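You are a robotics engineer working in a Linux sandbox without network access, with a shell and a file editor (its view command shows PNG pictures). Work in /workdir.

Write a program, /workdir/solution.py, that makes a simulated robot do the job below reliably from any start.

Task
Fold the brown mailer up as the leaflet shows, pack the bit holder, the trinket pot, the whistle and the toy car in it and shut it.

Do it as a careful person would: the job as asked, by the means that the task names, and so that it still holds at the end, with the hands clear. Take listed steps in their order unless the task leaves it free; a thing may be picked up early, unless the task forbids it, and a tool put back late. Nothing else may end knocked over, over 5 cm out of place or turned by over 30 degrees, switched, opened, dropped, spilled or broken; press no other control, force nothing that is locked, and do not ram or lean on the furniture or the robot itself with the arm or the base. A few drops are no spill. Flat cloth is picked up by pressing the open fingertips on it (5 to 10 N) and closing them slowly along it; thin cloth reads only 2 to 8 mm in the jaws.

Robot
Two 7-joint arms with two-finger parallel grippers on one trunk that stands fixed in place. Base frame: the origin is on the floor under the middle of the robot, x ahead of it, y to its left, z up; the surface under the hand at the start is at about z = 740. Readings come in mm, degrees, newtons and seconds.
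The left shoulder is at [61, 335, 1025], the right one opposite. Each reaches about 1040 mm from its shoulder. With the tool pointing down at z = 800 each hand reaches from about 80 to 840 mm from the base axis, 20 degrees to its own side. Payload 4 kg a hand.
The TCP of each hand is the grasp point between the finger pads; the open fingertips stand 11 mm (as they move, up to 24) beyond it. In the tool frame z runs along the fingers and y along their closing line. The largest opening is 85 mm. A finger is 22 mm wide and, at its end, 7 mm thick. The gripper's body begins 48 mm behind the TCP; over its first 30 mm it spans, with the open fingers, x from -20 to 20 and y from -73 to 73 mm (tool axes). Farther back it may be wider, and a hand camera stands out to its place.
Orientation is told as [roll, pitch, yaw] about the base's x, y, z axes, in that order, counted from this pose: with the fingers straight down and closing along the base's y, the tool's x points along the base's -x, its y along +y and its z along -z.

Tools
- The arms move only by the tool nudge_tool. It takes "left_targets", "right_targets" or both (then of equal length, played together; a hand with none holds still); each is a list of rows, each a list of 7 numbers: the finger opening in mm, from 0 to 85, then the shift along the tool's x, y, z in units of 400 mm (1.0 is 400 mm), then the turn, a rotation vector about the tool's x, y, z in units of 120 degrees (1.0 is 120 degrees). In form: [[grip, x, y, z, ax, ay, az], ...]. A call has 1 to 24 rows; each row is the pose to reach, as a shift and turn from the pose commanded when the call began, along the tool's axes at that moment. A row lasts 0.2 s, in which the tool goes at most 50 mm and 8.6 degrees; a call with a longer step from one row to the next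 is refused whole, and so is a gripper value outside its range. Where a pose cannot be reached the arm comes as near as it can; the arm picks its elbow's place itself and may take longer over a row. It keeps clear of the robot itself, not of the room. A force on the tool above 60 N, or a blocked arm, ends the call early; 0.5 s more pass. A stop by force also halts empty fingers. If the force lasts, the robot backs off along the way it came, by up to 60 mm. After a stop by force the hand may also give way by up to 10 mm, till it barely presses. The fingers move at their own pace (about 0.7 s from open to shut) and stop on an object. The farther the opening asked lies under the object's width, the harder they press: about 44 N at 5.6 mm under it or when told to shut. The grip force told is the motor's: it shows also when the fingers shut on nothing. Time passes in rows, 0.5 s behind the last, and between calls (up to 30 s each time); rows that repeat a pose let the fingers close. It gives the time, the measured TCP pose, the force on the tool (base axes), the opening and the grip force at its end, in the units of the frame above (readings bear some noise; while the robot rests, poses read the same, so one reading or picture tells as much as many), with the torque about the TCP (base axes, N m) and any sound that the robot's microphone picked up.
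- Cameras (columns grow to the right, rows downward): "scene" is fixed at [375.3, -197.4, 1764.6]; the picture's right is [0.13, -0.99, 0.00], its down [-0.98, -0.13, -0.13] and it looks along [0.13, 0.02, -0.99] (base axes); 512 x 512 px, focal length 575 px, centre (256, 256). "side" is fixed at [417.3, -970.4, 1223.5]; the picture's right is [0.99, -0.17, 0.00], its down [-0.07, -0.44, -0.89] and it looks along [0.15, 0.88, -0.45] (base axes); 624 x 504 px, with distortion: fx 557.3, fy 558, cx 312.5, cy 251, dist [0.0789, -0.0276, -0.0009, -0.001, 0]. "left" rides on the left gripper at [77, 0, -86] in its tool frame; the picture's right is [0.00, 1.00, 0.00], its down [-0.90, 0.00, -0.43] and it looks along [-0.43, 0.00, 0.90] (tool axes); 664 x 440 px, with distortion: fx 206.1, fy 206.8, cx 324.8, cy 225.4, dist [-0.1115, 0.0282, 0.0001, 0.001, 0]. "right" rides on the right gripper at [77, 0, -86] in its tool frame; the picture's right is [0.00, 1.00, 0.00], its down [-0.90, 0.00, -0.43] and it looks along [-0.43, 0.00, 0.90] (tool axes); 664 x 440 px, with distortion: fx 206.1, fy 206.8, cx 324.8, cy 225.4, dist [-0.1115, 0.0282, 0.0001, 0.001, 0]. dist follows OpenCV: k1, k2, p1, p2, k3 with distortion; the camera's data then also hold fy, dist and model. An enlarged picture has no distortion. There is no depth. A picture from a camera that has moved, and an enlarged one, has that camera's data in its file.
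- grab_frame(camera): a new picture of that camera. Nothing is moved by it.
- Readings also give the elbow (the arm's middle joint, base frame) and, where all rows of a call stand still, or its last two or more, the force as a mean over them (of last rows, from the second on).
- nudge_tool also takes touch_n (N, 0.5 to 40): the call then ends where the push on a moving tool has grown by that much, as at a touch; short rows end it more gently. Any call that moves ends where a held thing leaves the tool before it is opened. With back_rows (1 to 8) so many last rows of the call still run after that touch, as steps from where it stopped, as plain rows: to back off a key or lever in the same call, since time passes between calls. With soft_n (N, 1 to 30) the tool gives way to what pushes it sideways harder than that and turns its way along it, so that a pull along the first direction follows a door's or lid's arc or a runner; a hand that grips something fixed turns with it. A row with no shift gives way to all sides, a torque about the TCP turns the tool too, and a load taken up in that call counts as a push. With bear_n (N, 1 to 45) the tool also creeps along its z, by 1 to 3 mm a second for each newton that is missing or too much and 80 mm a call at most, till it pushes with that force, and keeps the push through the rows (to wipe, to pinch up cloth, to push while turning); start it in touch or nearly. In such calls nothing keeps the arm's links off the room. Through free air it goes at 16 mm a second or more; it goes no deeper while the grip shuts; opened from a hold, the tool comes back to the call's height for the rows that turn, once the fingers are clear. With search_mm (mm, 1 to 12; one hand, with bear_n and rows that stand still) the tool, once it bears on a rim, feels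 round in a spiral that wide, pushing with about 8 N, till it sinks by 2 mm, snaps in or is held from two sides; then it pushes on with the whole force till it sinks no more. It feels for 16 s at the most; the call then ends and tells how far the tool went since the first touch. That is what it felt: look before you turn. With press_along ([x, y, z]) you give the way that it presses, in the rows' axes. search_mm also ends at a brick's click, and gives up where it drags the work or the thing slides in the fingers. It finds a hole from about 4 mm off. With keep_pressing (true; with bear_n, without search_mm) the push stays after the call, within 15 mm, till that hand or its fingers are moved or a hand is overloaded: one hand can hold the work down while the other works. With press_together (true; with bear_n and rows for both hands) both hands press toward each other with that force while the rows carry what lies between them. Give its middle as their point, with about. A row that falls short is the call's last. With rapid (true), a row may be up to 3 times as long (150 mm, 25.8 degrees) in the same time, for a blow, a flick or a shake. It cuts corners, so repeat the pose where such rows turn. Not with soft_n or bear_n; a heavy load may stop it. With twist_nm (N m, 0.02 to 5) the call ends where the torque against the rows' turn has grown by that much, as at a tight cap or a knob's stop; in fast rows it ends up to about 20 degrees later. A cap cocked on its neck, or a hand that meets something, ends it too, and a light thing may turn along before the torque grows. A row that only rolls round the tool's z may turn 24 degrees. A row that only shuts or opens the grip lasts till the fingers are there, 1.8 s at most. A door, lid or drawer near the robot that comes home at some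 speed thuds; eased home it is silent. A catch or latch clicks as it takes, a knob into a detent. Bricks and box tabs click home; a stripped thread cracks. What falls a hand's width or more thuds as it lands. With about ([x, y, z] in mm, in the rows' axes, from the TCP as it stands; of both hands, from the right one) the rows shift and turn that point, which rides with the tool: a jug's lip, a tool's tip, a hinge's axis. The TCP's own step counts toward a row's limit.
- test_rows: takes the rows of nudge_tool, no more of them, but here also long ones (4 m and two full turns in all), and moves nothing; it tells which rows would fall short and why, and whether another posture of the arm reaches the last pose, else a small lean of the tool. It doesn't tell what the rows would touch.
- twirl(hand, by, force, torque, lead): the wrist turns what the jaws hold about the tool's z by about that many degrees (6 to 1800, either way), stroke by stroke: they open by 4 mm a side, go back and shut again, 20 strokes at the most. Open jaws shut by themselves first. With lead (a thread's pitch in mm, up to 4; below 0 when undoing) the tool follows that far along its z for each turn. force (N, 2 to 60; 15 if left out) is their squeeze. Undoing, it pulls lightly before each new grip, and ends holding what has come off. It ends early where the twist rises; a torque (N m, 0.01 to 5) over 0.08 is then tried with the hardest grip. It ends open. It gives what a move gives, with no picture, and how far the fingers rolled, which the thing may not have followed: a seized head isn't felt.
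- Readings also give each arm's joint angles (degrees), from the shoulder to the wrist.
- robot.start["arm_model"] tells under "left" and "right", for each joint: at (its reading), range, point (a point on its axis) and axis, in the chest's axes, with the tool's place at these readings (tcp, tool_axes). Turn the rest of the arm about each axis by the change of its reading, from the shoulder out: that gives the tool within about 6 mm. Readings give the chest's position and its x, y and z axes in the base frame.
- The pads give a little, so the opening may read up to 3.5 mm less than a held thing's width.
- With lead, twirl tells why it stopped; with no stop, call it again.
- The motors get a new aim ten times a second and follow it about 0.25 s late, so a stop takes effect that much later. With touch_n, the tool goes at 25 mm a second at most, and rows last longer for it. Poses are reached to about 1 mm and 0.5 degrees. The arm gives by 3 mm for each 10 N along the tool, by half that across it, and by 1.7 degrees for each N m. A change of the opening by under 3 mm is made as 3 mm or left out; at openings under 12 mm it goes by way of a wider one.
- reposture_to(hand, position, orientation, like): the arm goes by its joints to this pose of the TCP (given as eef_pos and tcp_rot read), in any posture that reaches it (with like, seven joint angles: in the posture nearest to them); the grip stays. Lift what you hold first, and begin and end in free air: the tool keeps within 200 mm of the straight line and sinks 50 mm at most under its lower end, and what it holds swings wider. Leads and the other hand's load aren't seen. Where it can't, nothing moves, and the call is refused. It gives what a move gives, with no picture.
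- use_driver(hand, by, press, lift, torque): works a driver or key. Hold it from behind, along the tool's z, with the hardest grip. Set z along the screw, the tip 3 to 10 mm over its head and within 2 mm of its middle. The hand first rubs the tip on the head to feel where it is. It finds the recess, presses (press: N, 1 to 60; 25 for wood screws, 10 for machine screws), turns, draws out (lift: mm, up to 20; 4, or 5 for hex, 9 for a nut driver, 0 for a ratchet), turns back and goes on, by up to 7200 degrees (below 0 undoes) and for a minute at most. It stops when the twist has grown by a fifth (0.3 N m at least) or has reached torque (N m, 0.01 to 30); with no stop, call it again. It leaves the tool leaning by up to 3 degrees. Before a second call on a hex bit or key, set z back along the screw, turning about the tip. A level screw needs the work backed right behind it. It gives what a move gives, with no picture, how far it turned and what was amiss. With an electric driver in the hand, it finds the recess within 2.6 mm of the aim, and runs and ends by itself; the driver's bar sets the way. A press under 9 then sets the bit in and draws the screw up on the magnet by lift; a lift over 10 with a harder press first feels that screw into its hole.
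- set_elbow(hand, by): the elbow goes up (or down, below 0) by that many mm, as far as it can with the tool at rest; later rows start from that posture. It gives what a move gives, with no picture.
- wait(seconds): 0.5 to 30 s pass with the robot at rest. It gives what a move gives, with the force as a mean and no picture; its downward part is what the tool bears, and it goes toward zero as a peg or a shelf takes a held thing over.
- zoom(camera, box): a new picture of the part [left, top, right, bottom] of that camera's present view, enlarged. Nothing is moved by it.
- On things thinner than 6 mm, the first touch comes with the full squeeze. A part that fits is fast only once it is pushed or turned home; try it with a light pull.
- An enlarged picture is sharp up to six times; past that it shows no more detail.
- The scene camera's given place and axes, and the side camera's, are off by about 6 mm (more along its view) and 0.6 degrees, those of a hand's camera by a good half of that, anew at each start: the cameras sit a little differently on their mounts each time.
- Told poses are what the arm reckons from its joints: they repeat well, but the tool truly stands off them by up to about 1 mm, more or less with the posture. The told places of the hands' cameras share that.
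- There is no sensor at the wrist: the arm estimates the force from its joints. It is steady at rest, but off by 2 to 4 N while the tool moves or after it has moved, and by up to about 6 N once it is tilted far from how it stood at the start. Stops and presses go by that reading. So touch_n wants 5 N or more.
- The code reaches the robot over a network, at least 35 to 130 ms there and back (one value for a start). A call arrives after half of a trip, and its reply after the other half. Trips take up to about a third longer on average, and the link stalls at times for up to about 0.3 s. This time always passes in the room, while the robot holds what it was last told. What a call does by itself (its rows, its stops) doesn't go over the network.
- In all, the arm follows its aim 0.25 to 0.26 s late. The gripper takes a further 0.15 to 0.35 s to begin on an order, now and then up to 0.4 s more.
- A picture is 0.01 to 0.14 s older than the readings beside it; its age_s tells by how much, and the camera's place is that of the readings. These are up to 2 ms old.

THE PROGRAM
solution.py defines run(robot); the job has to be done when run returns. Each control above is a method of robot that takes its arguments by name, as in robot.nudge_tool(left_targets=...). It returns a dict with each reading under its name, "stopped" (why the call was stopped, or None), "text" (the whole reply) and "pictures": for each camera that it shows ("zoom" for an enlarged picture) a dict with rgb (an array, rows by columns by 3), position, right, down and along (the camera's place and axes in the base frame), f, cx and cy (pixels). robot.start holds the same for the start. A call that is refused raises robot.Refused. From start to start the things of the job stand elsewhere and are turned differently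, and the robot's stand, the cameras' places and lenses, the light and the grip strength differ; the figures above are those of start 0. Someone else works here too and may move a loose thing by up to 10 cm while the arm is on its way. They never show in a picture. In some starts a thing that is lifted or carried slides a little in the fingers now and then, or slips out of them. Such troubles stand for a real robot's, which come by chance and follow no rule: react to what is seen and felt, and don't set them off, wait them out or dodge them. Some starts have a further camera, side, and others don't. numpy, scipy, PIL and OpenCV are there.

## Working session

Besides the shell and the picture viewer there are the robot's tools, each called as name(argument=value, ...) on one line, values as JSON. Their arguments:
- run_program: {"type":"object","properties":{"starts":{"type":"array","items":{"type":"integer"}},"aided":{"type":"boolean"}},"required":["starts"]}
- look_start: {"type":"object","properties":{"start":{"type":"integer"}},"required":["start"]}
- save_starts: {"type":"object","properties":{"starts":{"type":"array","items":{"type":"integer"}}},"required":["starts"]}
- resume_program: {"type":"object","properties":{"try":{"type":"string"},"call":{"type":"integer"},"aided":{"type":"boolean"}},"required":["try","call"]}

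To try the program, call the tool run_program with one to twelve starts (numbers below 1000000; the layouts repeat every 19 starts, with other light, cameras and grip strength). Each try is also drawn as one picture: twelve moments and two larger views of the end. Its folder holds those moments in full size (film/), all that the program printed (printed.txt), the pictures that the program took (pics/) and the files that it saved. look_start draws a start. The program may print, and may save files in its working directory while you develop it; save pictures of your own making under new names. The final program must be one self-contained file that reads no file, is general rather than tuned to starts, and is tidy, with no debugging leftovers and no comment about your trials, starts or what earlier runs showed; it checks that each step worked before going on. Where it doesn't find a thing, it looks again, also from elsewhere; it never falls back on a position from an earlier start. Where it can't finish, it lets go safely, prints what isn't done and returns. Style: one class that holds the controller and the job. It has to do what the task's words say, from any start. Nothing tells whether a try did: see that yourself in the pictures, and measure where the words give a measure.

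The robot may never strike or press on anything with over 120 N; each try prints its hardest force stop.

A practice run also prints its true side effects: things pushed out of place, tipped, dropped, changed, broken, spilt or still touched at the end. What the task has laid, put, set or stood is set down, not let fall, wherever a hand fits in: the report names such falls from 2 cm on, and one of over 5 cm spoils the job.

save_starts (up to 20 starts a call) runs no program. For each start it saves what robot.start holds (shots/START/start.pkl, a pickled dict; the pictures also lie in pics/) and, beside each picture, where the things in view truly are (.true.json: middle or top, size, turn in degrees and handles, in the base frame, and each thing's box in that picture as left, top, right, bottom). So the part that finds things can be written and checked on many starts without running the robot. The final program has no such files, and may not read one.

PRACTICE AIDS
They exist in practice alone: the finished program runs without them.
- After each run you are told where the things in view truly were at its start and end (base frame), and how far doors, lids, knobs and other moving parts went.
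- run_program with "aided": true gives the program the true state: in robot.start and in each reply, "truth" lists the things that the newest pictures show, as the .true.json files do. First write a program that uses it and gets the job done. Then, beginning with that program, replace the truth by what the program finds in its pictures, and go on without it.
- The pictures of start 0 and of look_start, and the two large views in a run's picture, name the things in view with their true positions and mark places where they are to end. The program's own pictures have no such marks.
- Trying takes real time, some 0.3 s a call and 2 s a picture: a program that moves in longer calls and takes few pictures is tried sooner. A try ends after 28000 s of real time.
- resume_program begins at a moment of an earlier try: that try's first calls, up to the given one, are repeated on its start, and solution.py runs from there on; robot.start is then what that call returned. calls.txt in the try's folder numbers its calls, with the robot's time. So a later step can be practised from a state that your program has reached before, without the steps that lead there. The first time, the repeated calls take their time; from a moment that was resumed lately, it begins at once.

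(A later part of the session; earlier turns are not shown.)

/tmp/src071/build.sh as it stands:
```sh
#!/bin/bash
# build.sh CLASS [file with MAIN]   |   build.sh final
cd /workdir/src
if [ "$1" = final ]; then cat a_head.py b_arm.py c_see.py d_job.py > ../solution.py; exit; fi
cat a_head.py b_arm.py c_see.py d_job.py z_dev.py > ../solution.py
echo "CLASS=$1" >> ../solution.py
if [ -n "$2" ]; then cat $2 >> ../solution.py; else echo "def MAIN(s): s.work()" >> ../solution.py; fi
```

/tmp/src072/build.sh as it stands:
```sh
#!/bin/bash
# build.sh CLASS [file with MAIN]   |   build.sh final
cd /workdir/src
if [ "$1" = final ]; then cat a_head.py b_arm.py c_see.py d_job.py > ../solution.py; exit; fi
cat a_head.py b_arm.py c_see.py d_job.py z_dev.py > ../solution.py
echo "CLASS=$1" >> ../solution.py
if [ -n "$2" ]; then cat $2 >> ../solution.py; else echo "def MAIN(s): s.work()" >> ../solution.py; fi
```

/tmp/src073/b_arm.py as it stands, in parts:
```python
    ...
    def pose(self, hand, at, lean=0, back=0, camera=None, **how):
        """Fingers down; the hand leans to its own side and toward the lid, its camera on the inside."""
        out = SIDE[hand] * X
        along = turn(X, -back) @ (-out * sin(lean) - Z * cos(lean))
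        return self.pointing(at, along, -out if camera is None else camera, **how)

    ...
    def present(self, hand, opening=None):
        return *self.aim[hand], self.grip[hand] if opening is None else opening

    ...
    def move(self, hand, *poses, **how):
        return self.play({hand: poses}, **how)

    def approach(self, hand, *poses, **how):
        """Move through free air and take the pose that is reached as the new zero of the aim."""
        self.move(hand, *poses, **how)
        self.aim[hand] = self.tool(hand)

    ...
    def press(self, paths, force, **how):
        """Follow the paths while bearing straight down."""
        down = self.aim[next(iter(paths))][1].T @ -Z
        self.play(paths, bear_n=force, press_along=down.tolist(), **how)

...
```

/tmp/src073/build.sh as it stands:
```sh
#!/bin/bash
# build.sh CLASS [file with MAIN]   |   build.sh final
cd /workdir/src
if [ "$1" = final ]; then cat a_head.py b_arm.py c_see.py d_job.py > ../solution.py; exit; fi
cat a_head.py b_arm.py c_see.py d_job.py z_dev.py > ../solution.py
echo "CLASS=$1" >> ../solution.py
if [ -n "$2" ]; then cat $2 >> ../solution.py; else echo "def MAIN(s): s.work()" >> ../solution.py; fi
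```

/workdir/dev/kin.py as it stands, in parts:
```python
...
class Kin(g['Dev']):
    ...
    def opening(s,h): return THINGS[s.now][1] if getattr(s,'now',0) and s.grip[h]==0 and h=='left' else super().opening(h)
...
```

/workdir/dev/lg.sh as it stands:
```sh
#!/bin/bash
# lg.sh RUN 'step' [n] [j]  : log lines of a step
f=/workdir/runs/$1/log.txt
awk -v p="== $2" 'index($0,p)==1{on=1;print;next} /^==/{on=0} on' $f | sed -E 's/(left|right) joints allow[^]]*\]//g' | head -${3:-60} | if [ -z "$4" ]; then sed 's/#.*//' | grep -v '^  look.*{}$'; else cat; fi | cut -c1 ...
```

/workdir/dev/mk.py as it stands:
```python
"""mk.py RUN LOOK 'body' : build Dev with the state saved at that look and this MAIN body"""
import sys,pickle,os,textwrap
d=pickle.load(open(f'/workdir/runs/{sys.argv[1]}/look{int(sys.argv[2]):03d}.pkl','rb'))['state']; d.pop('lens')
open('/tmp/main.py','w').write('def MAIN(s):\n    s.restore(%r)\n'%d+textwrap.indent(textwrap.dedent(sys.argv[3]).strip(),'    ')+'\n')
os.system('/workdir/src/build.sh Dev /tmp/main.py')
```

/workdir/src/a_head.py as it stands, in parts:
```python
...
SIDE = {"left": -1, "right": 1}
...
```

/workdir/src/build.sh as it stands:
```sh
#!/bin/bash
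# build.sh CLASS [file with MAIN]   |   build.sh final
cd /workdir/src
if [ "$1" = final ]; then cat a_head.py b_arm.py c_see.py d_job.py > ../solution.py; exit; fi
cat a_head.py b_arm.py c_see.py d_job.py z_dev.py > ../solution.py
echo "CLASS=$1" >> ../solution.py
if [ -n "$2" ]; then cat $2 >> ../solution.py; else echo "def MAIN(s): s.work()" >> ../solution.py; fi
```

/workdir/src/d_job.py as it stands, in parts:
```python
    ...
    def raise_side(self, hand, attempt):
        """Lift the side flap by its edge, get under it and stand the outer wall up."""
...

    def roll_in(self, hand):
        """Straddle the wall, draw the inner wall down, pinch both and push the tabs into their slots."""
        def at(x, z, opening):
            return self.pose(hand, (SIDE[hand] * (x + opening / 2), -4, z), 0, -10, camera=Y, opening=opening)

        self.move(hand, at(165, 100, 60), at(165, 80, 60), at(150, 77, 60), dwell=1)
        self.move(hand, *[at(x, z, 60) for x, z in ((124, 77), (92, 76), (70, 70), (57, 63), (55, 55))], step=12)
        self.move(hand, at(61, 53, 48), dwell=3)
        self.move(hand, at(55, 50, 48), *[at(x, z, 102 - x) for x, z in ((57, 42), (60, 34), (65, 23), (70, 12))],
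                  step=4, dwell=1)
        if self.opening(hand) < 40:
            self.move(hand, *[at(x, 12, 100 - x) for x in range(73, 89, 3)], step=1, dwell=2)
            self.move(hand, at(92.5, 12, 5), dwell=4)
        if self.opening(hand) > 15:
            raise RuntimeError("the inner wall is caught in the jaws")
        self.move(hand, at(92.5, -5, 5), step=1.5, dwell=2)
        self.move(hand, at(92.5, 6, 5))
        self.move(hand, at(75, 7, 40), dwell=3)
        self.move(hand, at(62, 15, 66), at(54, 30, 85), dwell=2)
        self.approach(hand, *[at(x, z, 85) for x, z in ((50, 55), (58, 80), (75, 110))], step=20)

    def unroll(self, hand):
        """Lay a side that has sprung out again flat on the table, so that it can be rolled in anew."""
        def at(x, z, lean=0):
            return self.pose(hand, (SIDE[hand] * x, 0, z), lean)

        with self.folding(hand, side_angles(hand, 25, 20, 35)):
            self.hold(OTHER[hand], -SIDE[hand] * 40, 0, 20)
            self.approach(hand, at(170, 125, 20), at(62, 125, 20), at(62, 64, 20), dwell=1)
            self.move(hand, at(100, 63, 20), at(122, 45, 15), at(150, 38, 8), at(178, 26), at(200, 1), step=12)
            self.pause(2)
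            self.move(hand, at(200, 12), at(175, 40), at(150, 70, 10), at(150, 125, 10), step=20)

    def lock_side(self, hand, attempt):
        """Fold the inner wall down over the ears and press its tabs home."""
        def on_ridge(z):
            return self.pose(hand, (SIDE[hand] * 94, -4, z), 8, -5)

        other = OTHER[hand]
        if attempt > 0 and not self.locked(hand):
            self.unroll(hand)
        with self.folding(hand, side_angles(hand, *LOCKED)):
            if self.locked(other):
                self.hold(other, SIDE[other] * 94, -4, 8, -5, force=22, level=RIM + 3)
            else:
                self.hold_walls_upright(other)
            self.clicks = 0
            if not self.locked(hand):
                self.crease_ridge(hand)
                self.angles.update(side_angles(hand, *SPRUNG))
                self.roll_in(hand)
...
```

```bash
cd /workdir; cat runs/078_start46/log.txt | sed 's/#.*//' | cut -c1-190 | tail -n +22
```

```text
[24] 490 retire R(40.2,-0.3,132.3|-1,-0,-2|0) box=(467,-138,-90,0) 
[25] 492 retire R(199.1,-15.2,164.6|-0,0,0|0) LT=12 
  look 4 q [0.63] [467.0, -138.4, -90.0] err [0.4, 0.0, -0.0] {LO=13, LT=9/12, LI=24/19, front=79, back=77, lid=-17} 4.0s
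[28] 498 hold R(40.4,-0.4,125.8|-1,1,-1|0)  
  look 5 q [0.62] [467.1, -138.2, -90.0] err [0.2, 0.1, -0.0] {} 1.1s
[31] 501 hold R(40.6,0.2,79.9|-2,-0,0|0)  
[32] 502 hold R(39.9,-0.1,8.1|-1,-0,1|0)  
[33] 504 hold R(40.2,0.3,5.7|1,-7,29|0)  
[34] 505 hold R(40.2,0.3,5.7|-1,-3,30|0)  
  look 6 q [0.66] [467.1, -138.4, -90.0] err [0.4, 0.1, 0.0] {} 1.2s
[37] 508 raise_side L(-231.5,0.1,12.1|-3,0,2|0)  
[38] 511 raise_side L(-165.2,0.3,51.2|-3,1,0|0) LO=35 LT=17 LI=26 
[39] 514 raise_side L(-66.5,0.2,71.5|-3,-0,2|0) back=72 front=73 LBE=80 LFE=80 LO=64 LT=41 LI=64 
[40] 518 raise_side L(-66.9,0.2,71.5|-3,0,3|0) R(40.0,0.3,5.7|-1,-3,30|0)  
[41] 519 raise_side L(-206.9,0.5,129.0|-1,0,-0|0) LT=21 LI=33 
[42] 521 retire L(-201.2,-14.6,164.3|-3,0,2|0)  
[43] 522 retire R(40.6,-1.7,131.8|-1,-0,-0|0) box=(466,-139,-90,0) 
[44] 524 retire R(199.8,-15.5,166.3|-1,-0,0|0) LFE=75 LO=25 
  look 7 q [0.55] [465.8, -138.9, -90.1] err [-0.1, -0.2, -0.1] {LO=4/25, LT=-0/21, LI=30/33, front=75, back=73, lid=-17} 3.0s
[47] 528 hold_walls_upright R(104.4,0.7,134.4|-1,-1,1|85)  
  look 8 q [0.55] [465.8, -139.2, -90.1] err [0.2, -0.2, -0.1] {} 0.9s
[50] 530 hold_walls_upright R(103.2,-1.1,68.7|-2,0,2|85)  
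[51] 532 hold_walls_upright R(103.1,-0.3,61.5|-2,-1,2|85)  
[52] 533 hold_walls_upright R(103.1,-0.1,59.3|-0,-2,3|71) back=76 front=80 
[53] 534 hold_walls_upright R(102.9,-1.7,57.2|-2,-1,5|58) back=80 front=84 RBE=75 RO=30 
[54] 536 hold_walls_upright R(103.0,-1.2,55.5|-1,-3,9|54) back=82 front=87 RO=22 
  look 9 q [0.55] [466.1, -139.3, -90.1] err [0.3, 0.1, -0.1] {front=88/87, back=83/82, lid=-18/-16} 1.9s
[57] 539 hold_walls_upright R(103.1,-1.2,54.3|-0,-2,10|55) back=85 RO=21 
  look 10 q [0.55] [466.1, -139.3, -90.1] err [0.3, 0.1, -0.1] {front=88/87, back=86/85, lid=-17/-16} 2.4s
[60] 544 crease_ridge L(-214.9,-3.1,50.4|-3,2,3|0) LO=19 RO=19 
[61] 548 crease_ridge L(-92.7,-4.4,47.9|-3,-0,2|0) LBE=75 LO=21 RBE=76 RFE=76 RO=21 
[62] 551 crease_ridge L(-92.7,-4.5,48.2|-3,-0,2|0) R(102.9,-0.8,54.2|-1,-2,9|55) RO=20 
[63] 553 crease_ridge L(-169.6,-4.7,81.0|-0,0,1|0) LO=20 LT=18 LI=30 
[64] 556 roll_in L(-179.9,-4.4,77.5|-1,-1,1|61) LT=20 LI=33 RBE=70 box=(460,-136,-86,1) 
[65] 559 roll_in L(-85.2,-5.3,56.7|-3,-1,5|61) LBE=74 LO=23 LT=48 LI=78 box=(459,-136,-86,0) 
[66] 561 roll_in L(-85.8,-4.9,57.1|-5,-2,8|49) LBE=85 LO=28 LT=49 
[67] 564 roll_in L(-83.7,-3.5,16.2|-0,-1,7|35) front=78 LBE=78 LO=0 LT=56 LI=102 RBE=76 RFE=75 RO=33 RI=28 box=(473,-174,-79,0) 
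[68] 569 roll_in L(-90.5,-3.8,16.4|3,-0,6|12) front=74 LBE=80 LT=42 LI=128 RBE=77 RO=29 box=(483,-156,-75,0) 
[69] 571 roll_in L(-91.1,-3.8,16.5|2,-1,7|4) front=68 LT=36 LI=135 RO=28 box=(485,-152,-74,0) 
[70] 574 roll_in L(-90.1,-3.4,7.1|0,-5,22|4) front=67 LBE=81 LT=37 LI=144 RBE=75 RO=1 box=(485,-151,-74,1) 
[71] 575 roll_in L(-94.4,-4.0,7.9|1,-1,4|4) LI=143 RO=4 box=(483,-147,-75,0) 
[72] 577 roll_in L(-94.7,-4.6,8.0|0,-1,4|40) LBE=75 LT=40 LI=141 RFE=70 RO=15 box=(482,-141,-75,0) 
[73] 578 roll_in L(-96.1,-4.9,30.7|-1,-1,-0|85) LBE=80 LO=7 LT=41 LI=134 
[74] 580 roll_in L(-117.2,-4.4,110.4|0,-1,-1|85)  
[75] 581 retire L(-116.8,-5.0,145.2|-2,-0,-1|85)  
[76] 584 retire L(-200.8,-14.2,165.6|-1,1,-0|0) back=72 lid=-17 
[77] 585 reposture L(-200.5,-14.1,165.5|-1,-0,0|0)  
  look 11 q [0.47] [481.8, -142.0, -75.1] err [0.9, -0.4, -0.1] {LO=73, LT=84, LI=105, front=79/67, back=74/72, lid=-20/-17} 5.3s
[80] 591 retire L(-201.2,-14.5,164.8|-2,2,2|0)  
[81] 593 retire R(92.6,-41.8,145.0|-1,-0,-1|56)  
[82] 594 retire R(201.4,-15.5,164.7|-3,-1,0|0)  
  look 12 q [0.5] [482.3, -141.9, -75.0] err [1.0, 0.0, 0.0] {LO=67, LT=94/41, LI=95/134, front=68, back=73, lid=-18} 4.5s
```

```bash
cd /workdir; python3 - <<'E'
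p='src/d_job.py'; s=open(p).read()
s=s.replace("""            self.unroll(hand)
            self.raise_side(hand, attempt)
""","""            self.unroll(hand)
""")
open(p,'w').write(s)
E
cat dev/kin.py
```

```text
"""offline kinematic pass over layouts: python3 dev/kin.py K..."""
import sys,os,json; sys.path.insert(0,'/workdir/dev')
from fake import *
os.makedirs('/tmp/kin',exist_ok=True); os.chdir('/tmp/kin')
g={}; exec(open('/workdir/solution.py').read(),g); globals().update({k:g[k] for k in('on_table','apply','TRAY','SQUARE','THINGS','turn','Z','HANDS','PIVOT')})
class F(Fake):
    def check(s,h,p):
        t=super().check(h,p); s.log[-1]+=(s.who.step,)
        if t: s.bad.setdefault((s.who.step,h),t[len(h)+14:])
        return ''
class Kin(g['Dev']):
    def keep(s,**k): pass
    def snap(s,*a): return {'hand':'left'}
    def quality(s,*a): return 1
    def remount(s,*a): pass
    def evidence(s,*a): return 0,0
    def search(s,*a):
        m=s.T['brown mailer']; return np.array([*m['centre'][:2],m['yaw']],float)
    def look(s,folded=(),**k): s.angles.update(folded); return []
    def refine(s,*a,**k): pass
    def log(s,*a): pass
    def roll_in(s,h): super().roll_in(h); s.clicks=2
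    def things_in(s,*a):
        r={}
        for n in THINGS:
            t=s.T[n]; P=np.array([(x,y,0) for x in np.linspace(-.5,.5,20)*t['size'][0] for y in np.linspace(-.5,.5,10)*t['size'][1]]); P=apply(on_table(*t['centre'][:2],t['yaw']),P)[:,:2]
            if n not in s.done: r[n]=(P,P.mean(0))
        return r
    done=()
    def opening(s,h): return THINGS[s.now][1] if getattr(s,'now',0) and s.grip[h]==0 and h=='left' else super().opening(h)
    def carry(s,n): s.now=n; super().carry(n); s.done+=(n,); s.now=None
    def packed(s): s.retire('left','right'); return dict.fromkeys(s.done,0)
g['from_above']=lambda *a:(np.ones((2,2,3)),np.ones((2,2),bool))
if os.environ.get('LIKE'): g['POSTURE']['left']=eval(os.environ['LIKE'])
for k in map(int,sys.argv[1:]):
    f=F(k); f.bad={}; s=Kin(f); f.who=s
    b,c=np.array(s.T['bit holder']['centre']),np.array(s.T['toy car']['centre']); tray=(b+c)[:2]/2-[5,0]
    g['find_pale']=lambda v,o,*a: tray+np.array(TRAY[:4])*(1,1.08) if o is TRAY else tray+np.c_[np.full(133,float(os.environ.get('LEAF',275))),np.linspace(-160,-560,133)]
    s.work(); E={}; J={}
    for n,h,q,P,st in f.log:
        if h=='left' and P[3][0]>tray[0]-300: E[st]=max(E.get(st,-999),P[3][1]-tray[1])
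    print(k,'t',int(f.t),'tray',tray,'elbow>120:',{a:int(b) for a,b in E.items() if b>120},'bad',f.bad)
    if os.environ.get("V"): print('   place',s.place,'min q6',{st[8:]:(int(min(q[5] for n,h,q,P,t in f.log if h=='right' and t==st)),int(max(q[6] for n,h,q,P,t in f.log if h=='right' and t==st))) for st in dict.fromkeys(x[4] for x in f.log if x[1]=='right') if min(q[5] for n,h,q,P,t in f.log if h=='right' and t==st)<15})
```

```bash
cd /workdir; python3 dev/mk.py 074_start46 43 "
s.grip={'left':5.,'right':55.}; h='left'
def at(x, z, opening, y=-4, back=-10): return s.pose(h, (-(x + opening / 2), y, z), 0, back, camera=Y, opening=opening)
s.move(h, at(87, 8, 16), dwell=3)
s.move(h, at(87, 13, 16, 8, -24), at(87, 22, 16, 24, -38), step=6, swing=4)
s.move(h, at(90, 22, 10, 24, -38), dwell=3)
s.call('grab_frame',camera='right')
for z in (18,14,10,6,2,-2): s.move(h, at(90, z, 10, 24, -38), step=2)
s.call('grab_frame',camera='right')
s.move(h, at(90, 20, 10, 24, -38))
s.move(h, at(75, 20, 40, 24, -38), dwell=3)
s.move(h, at(62, 25, 66, 10, -25), at(54, 30, 85), dwell=2)
s.approach(h, *[at(x, z, 85) for x, z in ((50, 55), (58, 80), (75, 110))], step=20)
s.retire('left')
s.look(side_angles('left',*LOCKED))
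"
```

```text
(no output)
```

resume_program(try="074_start46", call=287, aided=true)

```text
start 46: the program ran to its end; ended at 478 s after 21 calls; force stops 0; side effects: order box right front ear is still touched; order box right back ear is still touched; picture: runs/079_start46/film.png
truly, at the start (base frame, mm): brown mailer middle [390.0, -221.0, 741.0], turned -113.0 degrees; bit holder middle [332.0, 157.0, 753.0], turned -85.0 degrees; brown mailer inside top [393.0, -223.0, 743.0], turned -113.0 degrees; trinket pot middle [431.0, 146.0, 753.0], turned -78.0 degrees; whistle middle [379.0, 181.0, 752.0], turned -93.0 degrees; toy car middle [490.0, 174.0, 754.0], turned -82.0 degrees; brown mailer back wall middle [473.0, -257.0, 741.0], turned to -0.0 degrees (shut 90.0, open 0.0); brown mailer lid middle [555.0, -291.0, 741.0], turned to -0.0 degrees (shut 90.0, open 0.0); brown mailer right lid wing middle [514.0, -391.0, 741.0], turned to 0.0 degrees (shut 90.0, open 0.0); brown mailer right back ear middle [425.0, -369.0, 741.0], turned to 0.0 degrees (shut 90.0, open 0.0); brown mailer left lid wing middle [598.0, -192.0, 741.0], turned to 0.0 degrees (shut 90.0, open 0.0); brown mailer tuck flap middle [634.0, -324.0, 741.0], turned to -0.0 degrees (shut 90.0, open 0.0); brown mailer left back ear middle [519.0, -143.0, 741.0], turned to 0.0 degrees (shut 90.0, open 0.0); brown mailer right outer wall middle [340.0, -339.0, 741.0], turned to 0.0 degrees (shut 90.0, open 0.0); brown mailer left outer wall middle [439.0, -104.0, 741.0], turned to 0.0 degrees (shut 90.0, open 0.0); order tray middle [405.0, 165.0, 746.0], turned -88.0 degrees
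truly, at the end (base frame, mm): brown mailer middle [469.0, -137.0, 742.0], turned -91.0 degrees; bit holder middle [332.0, 157.0, 753.0], turned -85.0 degrees; brown mailer inside top [473.0, -137.0, 743.0], turned -91.0 degrees; trinket pot middle [431.0, 146.0, 753.0], turned -78.0 degrees; whistle middle [379.0, 181.0, 752.0], turned -93.0 degrees; toy car middle [490.0, 174.0, 754.0], turned -82.0 degrees; brown mailer right inner wall middle [467.0, -294.0, 809.0], turned to 28.7 degrees (shut 90.0, open 0.0); brown mailer right wall top middle [467.0, -283.0, 780.0], turned to 7.1 degrees (shut 90.0, open 0.0); brown mailer right front ear middle [430.0, -236.0, 772.0], turned to 78.3 degrees (shut 90.0, open 0.0); brown mailer right back ear middle [506.0, -238.0, 772.0], turned to 77.0 degrees (shut 90.0, open 0.0); brown mailer right outer wall middle [468.0, -258.0, 759.0], turned to 37.8 degrees (shut 90.0, open 0.0); brown mailer right lid wing middle [559.0, -246.0, 856.0], turned to 4.9 degrees (shut 90.0, open 0.0); brown mailer front wall middle [405.0, -136.0, 770.0], turned to 84.2 degrees (shut 90.0, open 0.0); brown mailer back wall middle [534.0, -138.0, 771.0], turned to 83.1 degrees (shut 90.0, open 0.0); brown mailer lid middle [561.0, -138.0, 854.0], turned to -16.0 degrees (shut 90.0, open 0.0); brown mailer left wall top middle [471.0, -2.0, 791.0], turned to 40.9 degrees (shut 90.0, open 0.0)
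truly, parts that move: brown mailer back wall turns from 90 (shut) to 0 (open) degrees: -0 at the start, -0 to 83.1 on the way, 83.1 at the end; brown mailer lid turns from 90 (shut) to 0 (open) degrees: -0 at the start, -16 to -0 on the way, -16 at the end; brown mailer right lid wing turns from 90 (shut) to 0 (open) degrees: 0 at the start, 0 to 4.9 on the way, 4.9 at the end; brown mailer right back ear turns from 90 (shut) to 0 (open) degrees: 0 at the start, 0 to 77.4 on the way, 77 at the end; brown mailer left lid wing turns from 90 (shut) to 0 (open) degrees: 0 at the start, 0 to 0.1 on the way, 0.1 at the end; brown mailer tuck flap turns from 90 (shut) to 0 (open) degrees: -0 at the start, -0 to -0 on the way, -0 at the end; brown mailer left back ear turns from 90 (shut) to 0 (open) degrees: 0 at the start, 0 to 89.7 on the way, 81.6 at the end; brown mailer right outer wall turns from 90 (shut) to 0 (open) degrees: 0 at the start, 0 to 38.6 on the way, 37.8 at the end
elbow 6 at 17 calls 19
```

```bash
cd /workdir; cat runs/079_start46/log.txt | sed 's/#.*//' | cut -c1-190
```

```text
[1] 458 MAIN L(-94.9,-3.6,8.4|-0,-0,-1|16) LBE=90 LO=90 LT=66 LI=111 RBE=77 RFE=80 RW=5 RO=39 RT=7 RI=29 box=(468,-138,-90,1) 
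[2] 460 MAIN L(-94.8,25.2,22.7|-1,-0,-1|16) LT=63 RFE=79 box=(470,-136,-91,1) 
[3] 462 MAIN L(-95.5,24.3,22.9|-2,0,-1|10) LT=64 LI=114 
[5] 463 MAIN L(-94.9,24.5,19.1|-3,1,2|10) LT=65 RO=38 box=(470,-137,-91,0) 
[6] 464 MAIN L(-95.0,24.2,15.6|-2,1,2|10)  
[7] 465 MAIN L(-94.9,24.2,13.0|-2,-1,7|10) LT=66 LI=113 
[8] 466 MAIN L(-94.9,24.0,12.4|-2,-2,13|10) LT=68 LI=110 RFE=78 
[9] 467 MAIN L(-94.8,23.8,11.9|-3,-4,22|10) LT=69 RO=37 
[10] 468 MAIN L(-94.9,23.6,11.5|-4,-5,28|10) LI=109 
[12] 469 MAIN L(-95.3,24.0,19.5|-2,0,-3|10) LI=110 RO=38 box=(470,-136,-91,2) 
[13] 470 MAIN L(-94.5,24.4,20.3|-2,0,-2|40) LBE=89 LO=89 LT=61 LI=100 box=(471,-136,-91,1) 
[14] 472 MAIN L(-96.3,-3.6,29.9|-1,0,0|85) LBE=82 LO=51 LT=41 LI=67 box=(469,-136,-91,0) 
[15] 474 MAIN L(-117.3,-3.3,110.3|-0,-2,-0|85)  
[16] 475 retire L(-117.7,-3.9,145.0|-2,-0,-0|85) front=84 box=(469,-137,-91,0) 
[17] 478 retire L(-199.4,-15.4,165.3|-1,1,-0|0) back=83 lid=-16 
  look 1 q [0.62] [469.1, -136.7, -90.7] err [-0.3, 0.1, 0.3] {LO=50, LT=68/41, LI=34, front=85/84, back=83/83, lid=-17/-16} 4.6s
```

```bash
cd /workdir; for r in 074_start36 074_start6; do dev/lg.sh $r 'locking the left' 60 | grep -A14 -E 'roll_in L\(-8[0-9.]*,[-0-9.]*,1[0-9]\.' | head -19| cut -c1-170; echo; done; dev/lg.sh 074_start6 'locking the right' 60 | grep -A8 -E 'roll_in R\(8[0-9.]*,[-0-9.]*,1[0-9]\.' | head -9| cut -c1-170
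```

```text
[267] 436 roll_in L(-86.2,-3.6,12.5|2,-1,2|32) LO=89 LT=83 LI=78 
[268] 440 roll_in L(-93.5,-3.9,11.9|4,-0,0|12) LBE=90 LFE=90 LO=90 LT=70 LI=107 RBE=79 RO=40 box=(490,-261,-92,0) 
[269] 442 roll_in L(-95.0,-3.6,11.4|2,-1,0|9) LI=110 
[270] 445 roll_in L(-94.9,-3.3,10.9|-6,-8,24|10) LT=72 LI=108 RBE=78 box=(491,-261,-92,0) 
[271] 446 roll_in L(-94.9,-3.3,10.9|-1,-3,8|9) LT=73 LI=107 
[272] 448 roll_in L(-95.3,-3.7,6.8|-0,0,0|40) LI=106 RO=39 
[273] 450 roll_in L(-96.3,-3.7,29.8|0,1,0|85)  
[274] 452 roll_in L(-117.9,-4.0,109.9|1,0,0|85)  
[275] 452 retire L(-117.4,-4.0,145.9|1,-1,2|85)  
[276] 456 retire L(-200.8,-14.1,165.2|1,1,2|0) back=84 front=85 
[277] 457 reposture L(-200.9,-14.5,164.7|0,0,1|0)  
  look 40 q [0.67] [490.3, -261.2, -91.7] err [0.3, -0.7, 0.3] {LO=91, LT=92, LI=69, front=85/85, back=85/84, lid=-20/-17} 2.2s
[280] 460 lock_side L(-94.4,-3.5,125.5|1,-1,2|0) RFE=79 
[281] 462 lock_side L(-92.7,-4.5,64.1|0,-1,2|0) box=(491,-262,-92,0) 
[282] 464 lock_side L(-92.0,-3.7,61.5|-4,-4,19|0) LT=79 LI=100 RO=38 heard: click, click 

[262] 434 roll_in L(-84.9,-5.3,11.5|-0,0,2|32) LBE=89 LO=88 LT=79 LI=79 
[263] 439 roll_in L(-93.2,-4.4,11.6|1,-1,0|12) LBE=90 LFE=90 LO=90 LT=69 LI=109 RBE=73 RI=31 stopped in row 13 (left hand): the held thing left the tool; the commanded po
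[264] 440 roll_in L(-93.5,-4.6,11.6|1,-1,1|13) LI=107 RO=27 box=(515,-91,-92,0) 
[265] 442 roll_in L(-95.3,-4.2,11.6|-0,0,-1|9) LI=111 RO=28 
[266] 445 roll_in L(-95.2,-3.5,8.7|-4,-8,25|9) LT=71 LI=109 RFE=78 RO=29 
[267] 446 roll_in L(-95.3,-3.5,8.6|-1,-2,6|9) LT=72 LI=108 
[268] 448 roll_in L(-95.2,-3.7,7.6|-1,-1,0|40) LT=71 
[269] 449 roll_in L(-96.8,-4.0,30.2|-0,-1,-1|85)  
[270] 451 roll_in L(-118.1,-3.7,110.4|0,-1,0|85)  
[271] 453 retire L(-117.7,-4.2,143.5|-1,-1,-1|85)  
[272] 456 retire L(-199.5,-15.1,164.9|-1,1,-0|0) back=83 
[273] 457 reposture L(-199.3,-14.8,164.4|-1,-1,0|0)  
  look 40 q [0.68] [513.6, -91.4, -92.3] err [0.4, -1.4, -0.3] {LO=91, LT=92, LI=69, front=87/86, back=84/83, lid=-18/-17} 3.3s
[276] 462 lock_side L(-94.7,-3.7,126.4|-1,-0,-0|0)  
[277] 465 lock_side L(-92.5,-4.3,63.5|-0,0,-1|0)  

[301] 508 roll_in R(86.2,-3.6,11.7|-0,3,0|32) RBE=90 RFE=90 RO=89 RT=98 RI=59 
[302] 513 roll_in R(92.6,-4.2,12.9|-1,-0,4|14) RO=90 RT=71 RI=104 
[303] 514 roll_in R(94.9,-4.2,12.8|-0,0,4|9) RI=109 
[304] 518 roll_in R(94.9,-2.5,4.5|2,-1,21|10) RT=81 RI=99 heard: click, click 
[305] 518 roll_in R(95.0,-3.0,4.9|1,4,1|9)  
[306] 520 roll_in R(95.0,-3.9,6.9|0,1,-1|40) RI=98 
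[307] 522 roll_in R(97.0,-3.8,29.5|1,0,0|85)  
[308] 524 roll_in R(117.0,-3.5,110.0|1,2,-0|85)  
[309] 524 retire R(117.2,-3.5,144.9|2,1,1|85) front=89 
```

```bash
cd /workdir; sed -i 's/at(90, 22, 10, 24, -38)/at(92.5, 22, 5, 24, -38)/; s/at(90, z, 10, 24, -38)/at(92.5, z, 5, 24, -38)/; s/at(90, 20, 10, 24, -38)/at(92.5, 14, 5, 24, -38)/; s/at(75, 20, 40, 24, -38)/at(75, 15, 40, 24, -38)/' /tmp/main.py; src/build.sh Dev /tmp/main.py
```

```text
(no output)
```

resume_program(try="074_start46", call=287, aided=true)

```text
start 46: the program ran to its end; ended at 478 s after 21 calls; force stops 0; side effects: order box right front ear is still touched; order box right back ear is still touched; picture: runs/080_start46/film.png
truly, at the start (base frame, mm): brown mailer middle [390.0, -221.0, 741.0], turned -113.0 degrees; bit holder middle [332.0, 157.0, 753.0], turned -85.0 degrees; brown mailer inside top [393.0, -223.0, 743.0], turned -113.0 degrees; trinket pot middle [431.0, 146.0, 753.0], turned -78.0 degrees; whistle middle [379.0, 181.0, 752.0], turned -93.0 degrees; toy car middle [490.0, 174.0, 754.0], turned -82.0 degrees; brown mailer back wall middle [473.0, -257.0, 741.0], turned to -0.0 degrees (shut 90.0, open 0.0); brown mailer lid middle [555.0, -291.0, 741.0], turned to -0.0 degrees (shut 90.0, open 0.0); brown mailer right lid wing middle [514.0, -391.0, 741.0], turned to 0.0 degrees (shut 90.0, open 0.0); brown mailer right back ear middle [425.0, -369.0, 741.0], turned to 0.0 degrees (shut 90.0, open 0.0); brown mailer left lid wing middle [598.0, -192.0, 741.0], turned to 0.0 degrees (shut 90.0, open 0.0); brown mailer tuck flap middle [634.0, -324.0, 741.0], turned to -0.0 degrees (shut 90.0, open 0.0); brown mailer left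 back ear middle [519.0, -143.0, 741.0], turned to 0.0 degrees (shut 90.0, open 0.0); brown mailer right outer wall middle [340.0, -339.0, 741.0], turned to 0.0 degrees (shut 90.0, open 0.0); brown mailer left outer wall middle [439.0, -104.0, 741.0], turned to 0.0 degrees (shut 90.0, open 0.0); order tray middle [405.0, 165.0, 746.0], turned -88.0 degrees
truly, at the end (base frame, mm): brown mailer middle [468.0, -137.0, 742.0], turned -90.0 degrees; bit holder middle [332.0, 157.0, 753.0], turned -85.0 degrees; brown mailer inside top [472.0, -137.0, 743.0], turned -90.0 degrees; trinket pot middle [431.0, 146.0, 753.0], turned -78.0 degrees; whistle middle [379.0, 181.0, 752.0], turned -93.0 degrees; toy car middle [490.0, 174.0, 754.0], turned -82.0 degrees; brown mailer right inner wall middle [468.0, -294.0, 809.0], turned to 28.7 degrees (shut 90.0, open 0.0); brown mailer right wall top middle [468.0, -284.0, 780.0], turned to 7.1 degrees (shut 90.0, open 0.0); brown mailer right front ear middle [430.0, -237.0, 772.0], turned to 78.7 degrees (shut 90.0, open 0.0); brown mailer right back ear middle [506.0, -238.0, 772.0], turned to 77.0 degrees (shut 90.0, open 0.0); brown mailer right outer wall middle [468.0, -258.0, 759.0], turned to 37.9 degrees (shut 90.0, open 0.0); brown mailer right lid wing middle [559.0, -246.0, 856.0], turned to 4.9 degrees (shut 90.0, open 0.0); brown mailer front wall middle [404.0, -137.0, 770.0], turned to 84.3 degrees (shut 90.0, open 0.0); brown mailer back wall middle [533.0, -137.0, 770.0], turned to 83.0 degrees (shut 90.0, open 0.0); brown mailer lid middle [560.0, -137.0, 854.0], turned to -16.0 degrees (shut 90.0, open 0.0); brown mailer left wall top middle [469.0, -2.0, 790.0], turned to 40.7 degrees (shut 90.0, open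 0.0)
truly, parts that move: brown mailer back wall turns from 90 (shut) to 0 (open) degrees: -0 at the start, -0 to 83 on the way, 83 at the end; brown mailer lid turns from 90 (shut) to 0 (open) degrees: -0 at the start, -16 to -0 on the way, -16 at the end; brown mailer right lid wing turns from 90 (shut) to 0 (open) degrees: 0 at the start, 0 to 4.9 on the way, 4.9 at the end; brown mailer right back ear turns from 90 (shut) to 0 (open) degrees: 0 at the start, 0 to 77.3 on the way, 77 at the end; brown mailer left lid wing turns from 90 (shut) to 0 (open) degrees: 0 at the start, 0 to 0.1 on the way, 0.1 at the end; brown mailer tuck flap turns from 90 (shut) to 0 (open) degrees: -0 at the start, -0 to -0 on the way, -0 at the end; brown mailer left back ear turns from 90 (shut) to 0 (open) degrees: 0 at the start, 0 to 89.7 on the way, 81.5 at the end; brown mailer right outer wall turns from 90 (shut) to 0 (open) degrees: 0 at the start, 0 to 38.7 on the way, 37.9 at the end
elbow 5 at 17 calls 19
```

```bash
cd /workdir; cat runs/080_start46/log.txt | sed 's/#.*//' | cut -c1-190
```

```text
[1] 458 MAIN L(-94.9,-3.6,8.4|-0,-1,-1|16) LBE=90 LO=90 LT=66 LI=111 RBE=77 RFE=80 RW=5 RO=39 RT=7 RI=29 box=(468,-138,-90,1) 
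[2] 460 MAIN L(-95.1,24.4,22.6|-1,1,-1|16) LT=63 RFE=79 box=(470,-136,-91,1) 
[3] 462 MAIN L(-95.1,24.8,22.2|-3,-1,-0|10) LT=65 LI=115 RO=38 box=(470,-137,-91,1) 
[5] 463 MAIN L(-94.9,24.5,20.6|-3,-1,4|10) box=(470,-137,-91,0) 
[6] 464 MAIN L(-95.0,24.5,20.6|-4,-3,12|10)  
[7] 465 MAIN L(-94.9,24.5,20.3|-5,-5,18|10)  
[8] 466 MAIN L(-94.9,25.6,17.6|-5,-5,20|10) LT=66 LI=114 
[9] 468 MAIN L(-95.0,26.1,13.7|-3,-4,23|10) LT=67 LI=113 RFE=78 
[10] 469 MAIN L(-95.0,26.2,13.2|-4,-5,29|10) LT=68 LI=112 
[12] 469 MAIN L(-95.0,24.3,13.9|-2,2,1|10) LT=69 LI=111 RFE=79 box=(469,-137,-91,0) 
[13] 471 MAIN L(-94.7,24.4,15.8|-1,2,0|41) LBE=89 LO=89 LT=62 LI=101 
[14] 473 MAIN L(-96.2,-3.5,30.2|-2,0,0|85) LBE=82 LO=51 LT=41 LI=68 box=(468,-137,-90,0) 
[15] 474 MAIN L(-117.3,-3.8,110.4|-1,-1,-1|85)  
[16] 475 retire L(-117.1,-3.7,145.3|-2,-1,-1|85) front=84 
[17] 478 retire L(-200.4,-15.0,164.8|-0,1,2|0) back=83 lid=-16 
  look 1 q [0.65] [467.8, -137.1, -90.1] err [0.1, -0.2, -0.1] {LO=49, LT=68/41, LI=35, front=85/84, back=84/83, lid=-17/-16} 4.3s
```

```bash
cd /workdir; python3 dev/mk.py 074_start46 43 "
s.grip={'left':5.,'right':55.}; h='left'
def at(x, z, opening, y=-4, back=-10): return s.pose(h, (-(x + opening / 2), y, z), 0, back, camera=Y, opening=opening)
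def show(): s.log('   ', {abbr(k):round(v,1) for k,v in s.true_angles(s.seen).items()})
show()
s.move(h, at(87, 8, 16), dwell=3)
s.move(h, at(87, 13, 16, 8, -24), at(87, 22, 16, 24, -38), step=6, swing=4)
s.move(h, at(88, 4, 14, 24, -38), step=2); show()
s.move(h, at(90, 4, 10, 24, -38), dwell=3); show()
s.move(h, at(92.5, 4, 5, 24, -38), dwell=3); show()
s.move(h, at(92.5, -4, 5, 24, -38), step=2); show()
s.move(h, at(92.5, -10, 5, 24, -38), step=2); show()
s.move(h, at(90, -4, 10, 24, -38), dwell=3); show()
s.move(h, at(88, -4, 14, 24, -38), dwell=3); show()
s.move(h, at(88, 15, 14, 24, -38))
s.move(h, at(75, 15, 40, 24, -38), dwell=3)
s.move(h, at(62, 25, 66, 10, -25), at(54, 30, 85), dwell=2)
"
```

```text
(no output)
```

resume_program(try="074_start46", call=287, aided=true)

```text
start 46: the program ran to its end; ended at 477 s after 14 calls; force stops 0; side effects: order box right front ear is still touched; order box right back ear is still touched; picture: runs/081_start46/film.png
truly, at the start (base frame, mm): brown mailer middle [390.0, -221.0, 741.0], turned -113.0 degrees; bit holder middle [332.0, 157.0, 753.0], turned -85.0 degrees; brown mailer inside top [393.0, -223.0, 743.0], turned -113.0 degrees; trinket pot middle [431.0, 146.0, 753.0], turned -78.0 degrees; whistle middle [379.0, 181.0, 752.0], turned -93.0 degrees; toy car middle [490.0, 174.0, 754.0], turned -82.0 degrees; brown mailer back wall middle [473.0, -257.0, 741.0], turned to -0.0 degrees (shut 90.0, open 0.0); brown mailer lid middle [555.0, -291.0, 741.0], turned to -0.0 degrees (shut 90.0, open 0.0); brown mailer right lid wing middle [514.0, -391.0, 741.0], turned to 0.0 degrees (shut 90.0, open 0.0); brown mailer right back ear middle [425.0, -369.0, 741.0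], turned to 0.0 degrees (shut 90.0, open 0.0); brown mailer left lid wing middle [598.0, -192.0, 741.0], turned to 0.0 degrees (shut 90.0, open 0.0); brown mailer tuck flap middle [634.0, -324.0, 741.0], turned to -0.0 degrees (shut 90.0, open 0.0); brown mailer left back ear middle [519.0, -143.0, 741.0], turned to 0.0 degrees (shut 90.0, open 0.0); brown mailer right outer wall middle [340.0, -339.0, 741.0], turned to 0.0 degrees (shut 90.0, open 0.0); brown mailer left outer wall middle [439.0, -104.0, 741.0], turned to 0.0 degrees (shut 90.0, open 0.0); order tray middle [405.0, 165.0, 746.0], turned -88.0 degrees
truly, at the end (base frame, mm): brown mailer middle [470.0, -136.0, 742.0], turned -91.0 degrees; bit holder middle [332.0, 157.0, 753.0], turned -85.0 degrees; brown mailer inside top [474.0, -136.0, 743.0], turned -91.0 degrees; trinket pot middle [431.0, 146.0, 753.0], turned -78.0 degrees; whistle middle [379.0, 181.0, 752.0], turned -93.0 degrees; toy car middle [490.0, 174.0, 754.0], turned -82.0 degrees; brown mailer left inner wall middle [472.0, -45.0, 771.0], turned to 92.6 degrees (shut 90.0, open 0.0); brown mailer left outer wall middle [472.0, -38.0, 771.0], turned to 89.5 degrees (shut 90.0, open 0.0); brown mailer left wall top middle [472.0, -41.0, 800.0], turned to 86.7 degrees (shut 90.0, open 0.0); brown mailer left back ear middle [509.0, -42.0, 771.0], turned to 89.5 degrees (shut 90.0, open 0.0); brown mailer right front ear middle [431.0, -236.0, 771.0], turned to 76.9 degrees (shut 90.0, open 0.0); brown mailer right back ear middle [505.0, -239.0, 771.0], turned to 75.8 degrees (shut 90.0, open 0.0); brown mailer right outer wall middle [467.0, -260.0, 756.0], turned to 28.8 degrees (shut 90.0, open 0.0); brown mailer right inner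 wall middle [466.0, -303.0, 799.0], turned to 28.7 degrees (shut 90.0, open 0.0); brown mailer right wall top middle [467.0, -288.0, 772.0], turned to 7.1 degrees (shut 90.0, open 0.0); brown mailer right lid wing middle [554.0, -246.0, 857.0], turned to 4.9 degrees (shut 90.0, open 0.0)
truly, parts that move: brown mailer back wall turns from 90 (shut) to 0 (open) degrees: -0 at the start, -0 to -0 on the way, -0 at the end; brown mailer lid turns from 90 (shut) to 0 (open) degrees: -0 at the start, -0 to -0 on the way, -0 at the end; brown mailer right lid wing turns from 90 (shut) to 0 (open) degrees: 0 at the start, 0 to 4.9 on the way, 4.9 at the end; brown mailer right back ear turns from 90 (shut) to 0 (open) degrees: 0 at the start, 0 to 77.3 on the way, 75.8 at the end; brown mailer left lid wing turns from 90 (shut) to 0 (open) degrees: 0 at the start, 0 to 0 on the way, 0 at the end; brown mailer tuck flap turns from 90 (shut) to 0 (open) degrees: -0 at the start, -0 to -0 on the way, -0 at the end; brown mailer left back ear turns from 90 (shut) to 0 (open) degrees: 0 at the start, 0 to 89.6 on the way, 89.5 at the end; brown mailer right outer wall turns from 90 (shut) to 0 (open) degrees: 0 at the start, 0 to 38.6 on the way, 28.8 at the end
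elbow -198 at 12 calls 12
```

```bash
cd /workdir; cat runs/081_start46/log.txt | sed 's/#.*//' | cut -c1-190
```

```text
    {'LBE': 89.6, 'LO': 90.0, 'LT': 68.9, 'LI': 111.1, 'RBE': 77.3, 'RFE': 80.1, 'RW': 4.9, 'RO': 38.3, 'RT': 7.1, 'RI': 28.7}
[1] 458 MAIN L(-94.9,-3.6,8.4|-0,-0,-1|16) LBE=90 LO=90 LT=66 LI=111 RBE=77 RFE=80 RW=5 RO=39 RT=7 RI=29 box=(468,-138,-90,1) 
[2] 460 MAIN L(-94.8,25.2,22.7|-1,-0,-1|16) LT=63 RFE=79 box=(470,-136,-91,1) 
[3] 463 MAIN L(-93.7,23.9,11.9|-0,-2,16|16) LT=71 LI=103 RFE=78 RO=37 box=(470,-136,-91,0) 
    {'LBE': 89.5, 'LO': 89.5, 'LT': 71.1, 'LI': 103.0, 'RBE': 76.8, 'RFE': 78.2, 'RW': 4.9, 'RO': 37.3, 'RT': 7.1, 'RI': 28.7}
[4] 464 MAIN L(-94.0,23.9,11.7|-2,-3,16|14) LT=70 LI=105 
    {'LBE': 89.6, 'LO': 89.6, 'LT': 70.2, 'LI': 105.2, 'RBE': 76.8, 'RFE': 78.1, 'RW': 4.9, 'RO': 37.3, 'RT': 7.1, 'RI': 28.7}
[5] 466 MAIN L(-95.9,24.4,11.8|-2,-3,16|10) LI=110 
    {'LBE': 89.6, 'LO': 89.9, 'LT': 69.6, 'LI': 110.4, 'RBE': 76.8, 'RFE': 77.9, 'RW': 4.9, 'RO': 36.9, 'RT': 7.1, 'RI': 28.7}
[6] 468 MAIN L(-95.9,24.4,11.7|-3,-7,31|10)  
    {'LBE': 89.6, 'LO': 89.9, 'LT': 70.2, 'LI': 109.8, 'RBE': 76.8, 'RFE': 77.9, 'RW': 4.9, 'RO': 36.8, 'RT': 7.1, 'RI': 28.7}
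[7] 469 MAIN L(-95.8,24.6,10.5|-1,-7,40|10) LT=80 LI=100 RBE=76 RO=35 heard: click, click 
    {'LBE': 89.5, 'LO': 89.6, 'LT': 80.4, 'LI': 100.0, 'RBE': 76.5, 'RFE': 77.5, 'RW': 4.9, 'RO': 34.9, 'RT': 7.1, 'RI': 28.7}
[8] 471 MAIN L(-95.2,24.2,9.3|-3,-5,27|11) LT=87 LI=93 RFE=77 RO=31 
    {'LBE': 89.6, 'LO': 90.0, 'LT': 87.4, 'LI': 92.6, 'RBE': 75.9, 'RFE': 77.0, 'RW': 4.9, 'RO': 30.9, 'RT': 7.1, 'RI': 28.7}
[9] 473 MAIN L(-96.0,23.8,9.7|-2,1,-1|14) RO=29 
    {'LBE': 89.5, 'LO': 89.5, 'LT': 86.7, 'LI': 92.6, 'RBE': 75.7, 'RFE': 76.9, 'RW': 4.9, 'RO': 28.9, 'RT': 7.1, 'RI': 28.7}
[10] 474 MAIN L(-94.9,24.5,15.1|-2,0,-2|14)  
[11] 475 MAIN L(-94.8,24.8,15.9|-2,-0,-2|40)  
[12] 477 MAIN L(-96.7,-4.0,30.4|-2,-1,2|85)  
```

```bash
cd /workdir; python3 - <<'E'
p='src/d_job.py'; s=open(p).read()
old=s[s.index('    def roll_in(self, hand):'):s.index('    def unroll(')]
new='''    def roll_in(self, hand):
        """Straddle the wall, draw the inner wall down, pinch both and push the tabs into their slots."""
        def at(x, z, opening, tilt=0):
            place = (SIDE[hand] * (x + opening / 2), -4 + 28 * tilt, z + 10 * tilt)
            return self.pose(hand, place, 0, -10 - 31 * tilt, camera=Y, opening=opening)

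        self.move(hand, at(165, 100, 60), at(165, 80, 60), at(150, 77, 60), dwell=1)
        self.move(hand, *[at(x, z, 60) for x, z in ((124, 77), (92, 76), (70, 70), (57, 63), (55, 55))], step=12)
        self.move(hand, at(61, 53, 48), dwell=3)
        self.move(hand, at(55, 50, 48), *[at(x, z, 102 - x) for x, z in ((57, 42), (60, 34), (65, 23), (70, 12))],
                  step=4, dwell=1)
        if self.opening(hand) < 40:
            self.move(hand, *[at(x, 12, 100 - x) for x in range(73, 89, 3)], step=1, dwell=2)
            self.move(hand, at(92.5, 12, 5), dwell=4)
        if self.opening(hand) > 15:
            raise RuntimeError("the inner wall is caught in the jaws")
        self.move(hand, at(92.5, -5, 5), step=1.5, dwell=2)
        self.move(hand, at(92.5, 6, 5))
        tilt = self.clicks == 0  # where the pads slip first, the gripper's body is tilted down on to the ridge
        if tilt:
            self.move(hand, at(87, 8, 16), dwell=3)
            self.move(hand, at(87, 15, 16, tilt), step=6, swing=4)
            self.move(hand, at(88, -3, 14, tilt), step=2)
            self.move(hand, at(92.5, -3, 5, tilt), dwell=3)
            self.press({hand: [self.present(hand)]}, 42, dwell=8)
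            self.move(hand, at(90, -8, 10, tilt), dwell=3)
            self.move(hand, at(90, 6, 10, tilt))
        self.move(hand, at(75, 7, 40, tilt), dwell=3)
        self.move(hand, at(62, 15, 66), at(54, 30, 85), dwell=2)
        self.approach(hand, *[at(x, z, 85) for x, z in ((50, 55), (58, 80), (75, 110))], step=20)

'''
open(p,'w').write(s.replace(old,new))
E
src/build.sh Dev; ls shots | tr '\n' ' '; time LEAF=275 python3 dev/kin.py 0 1 2 3 4 5 6 7 8 9 2>&1 | cut -c1-330
```

```text
0 1 10 11 12 13 14 15 16 17 18 2 3 4 5 6 7 8 9 The mailer is folded, packed and shut.
0 t 691 tray [505.5  70. ] elbow>120: {} bad {('locking the right inner wall', 'right'): '[-10.  45. -15. 144. -10. -50.  13.]'}
The mailer is folded, packed and shut.
1 t 654 tray [509.  132.5] elbow>120: {} bad {}
The mailer is folded, packed and shut.
2 t 654 tray [510.  137.5] elbow>120: {} bad {}
The mailer is folded, packed and shut.
3 t 654 tray [505.5 170. ] elbow>120: {} bad {}
The mailer is folded, packed and shut.
4 t 654 tray [503.5 137.5] elbow>120: {} bad {}
The mailer is folded, packed and shut.
5 t 644 tray [456.5 177. ] elbow>120: {} bad {}
The mailer is folded, packed and shut.
6 t 643 tray [447.5 218. ] elbow>120: {} bad {}
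The mailer is folded, packed and shut.
7 t 663 tray [505.5 164. ] elbow>120: {} bad {}
The mailer is folded, packed and shut.
8 t 665 tray [406.  165.5] elbow>120: {} bad {('locking the right inner wall', 'right'): '[ 25.  41.   1. 144. -22. -41.  -4.]'}
The mailer is folded, packed and shut.
9 t 644 tray [502.5 178. ] elbow>120: {} bad {}
real	0m41.072s
user	0m40.661s
sys	0m0.279s
```

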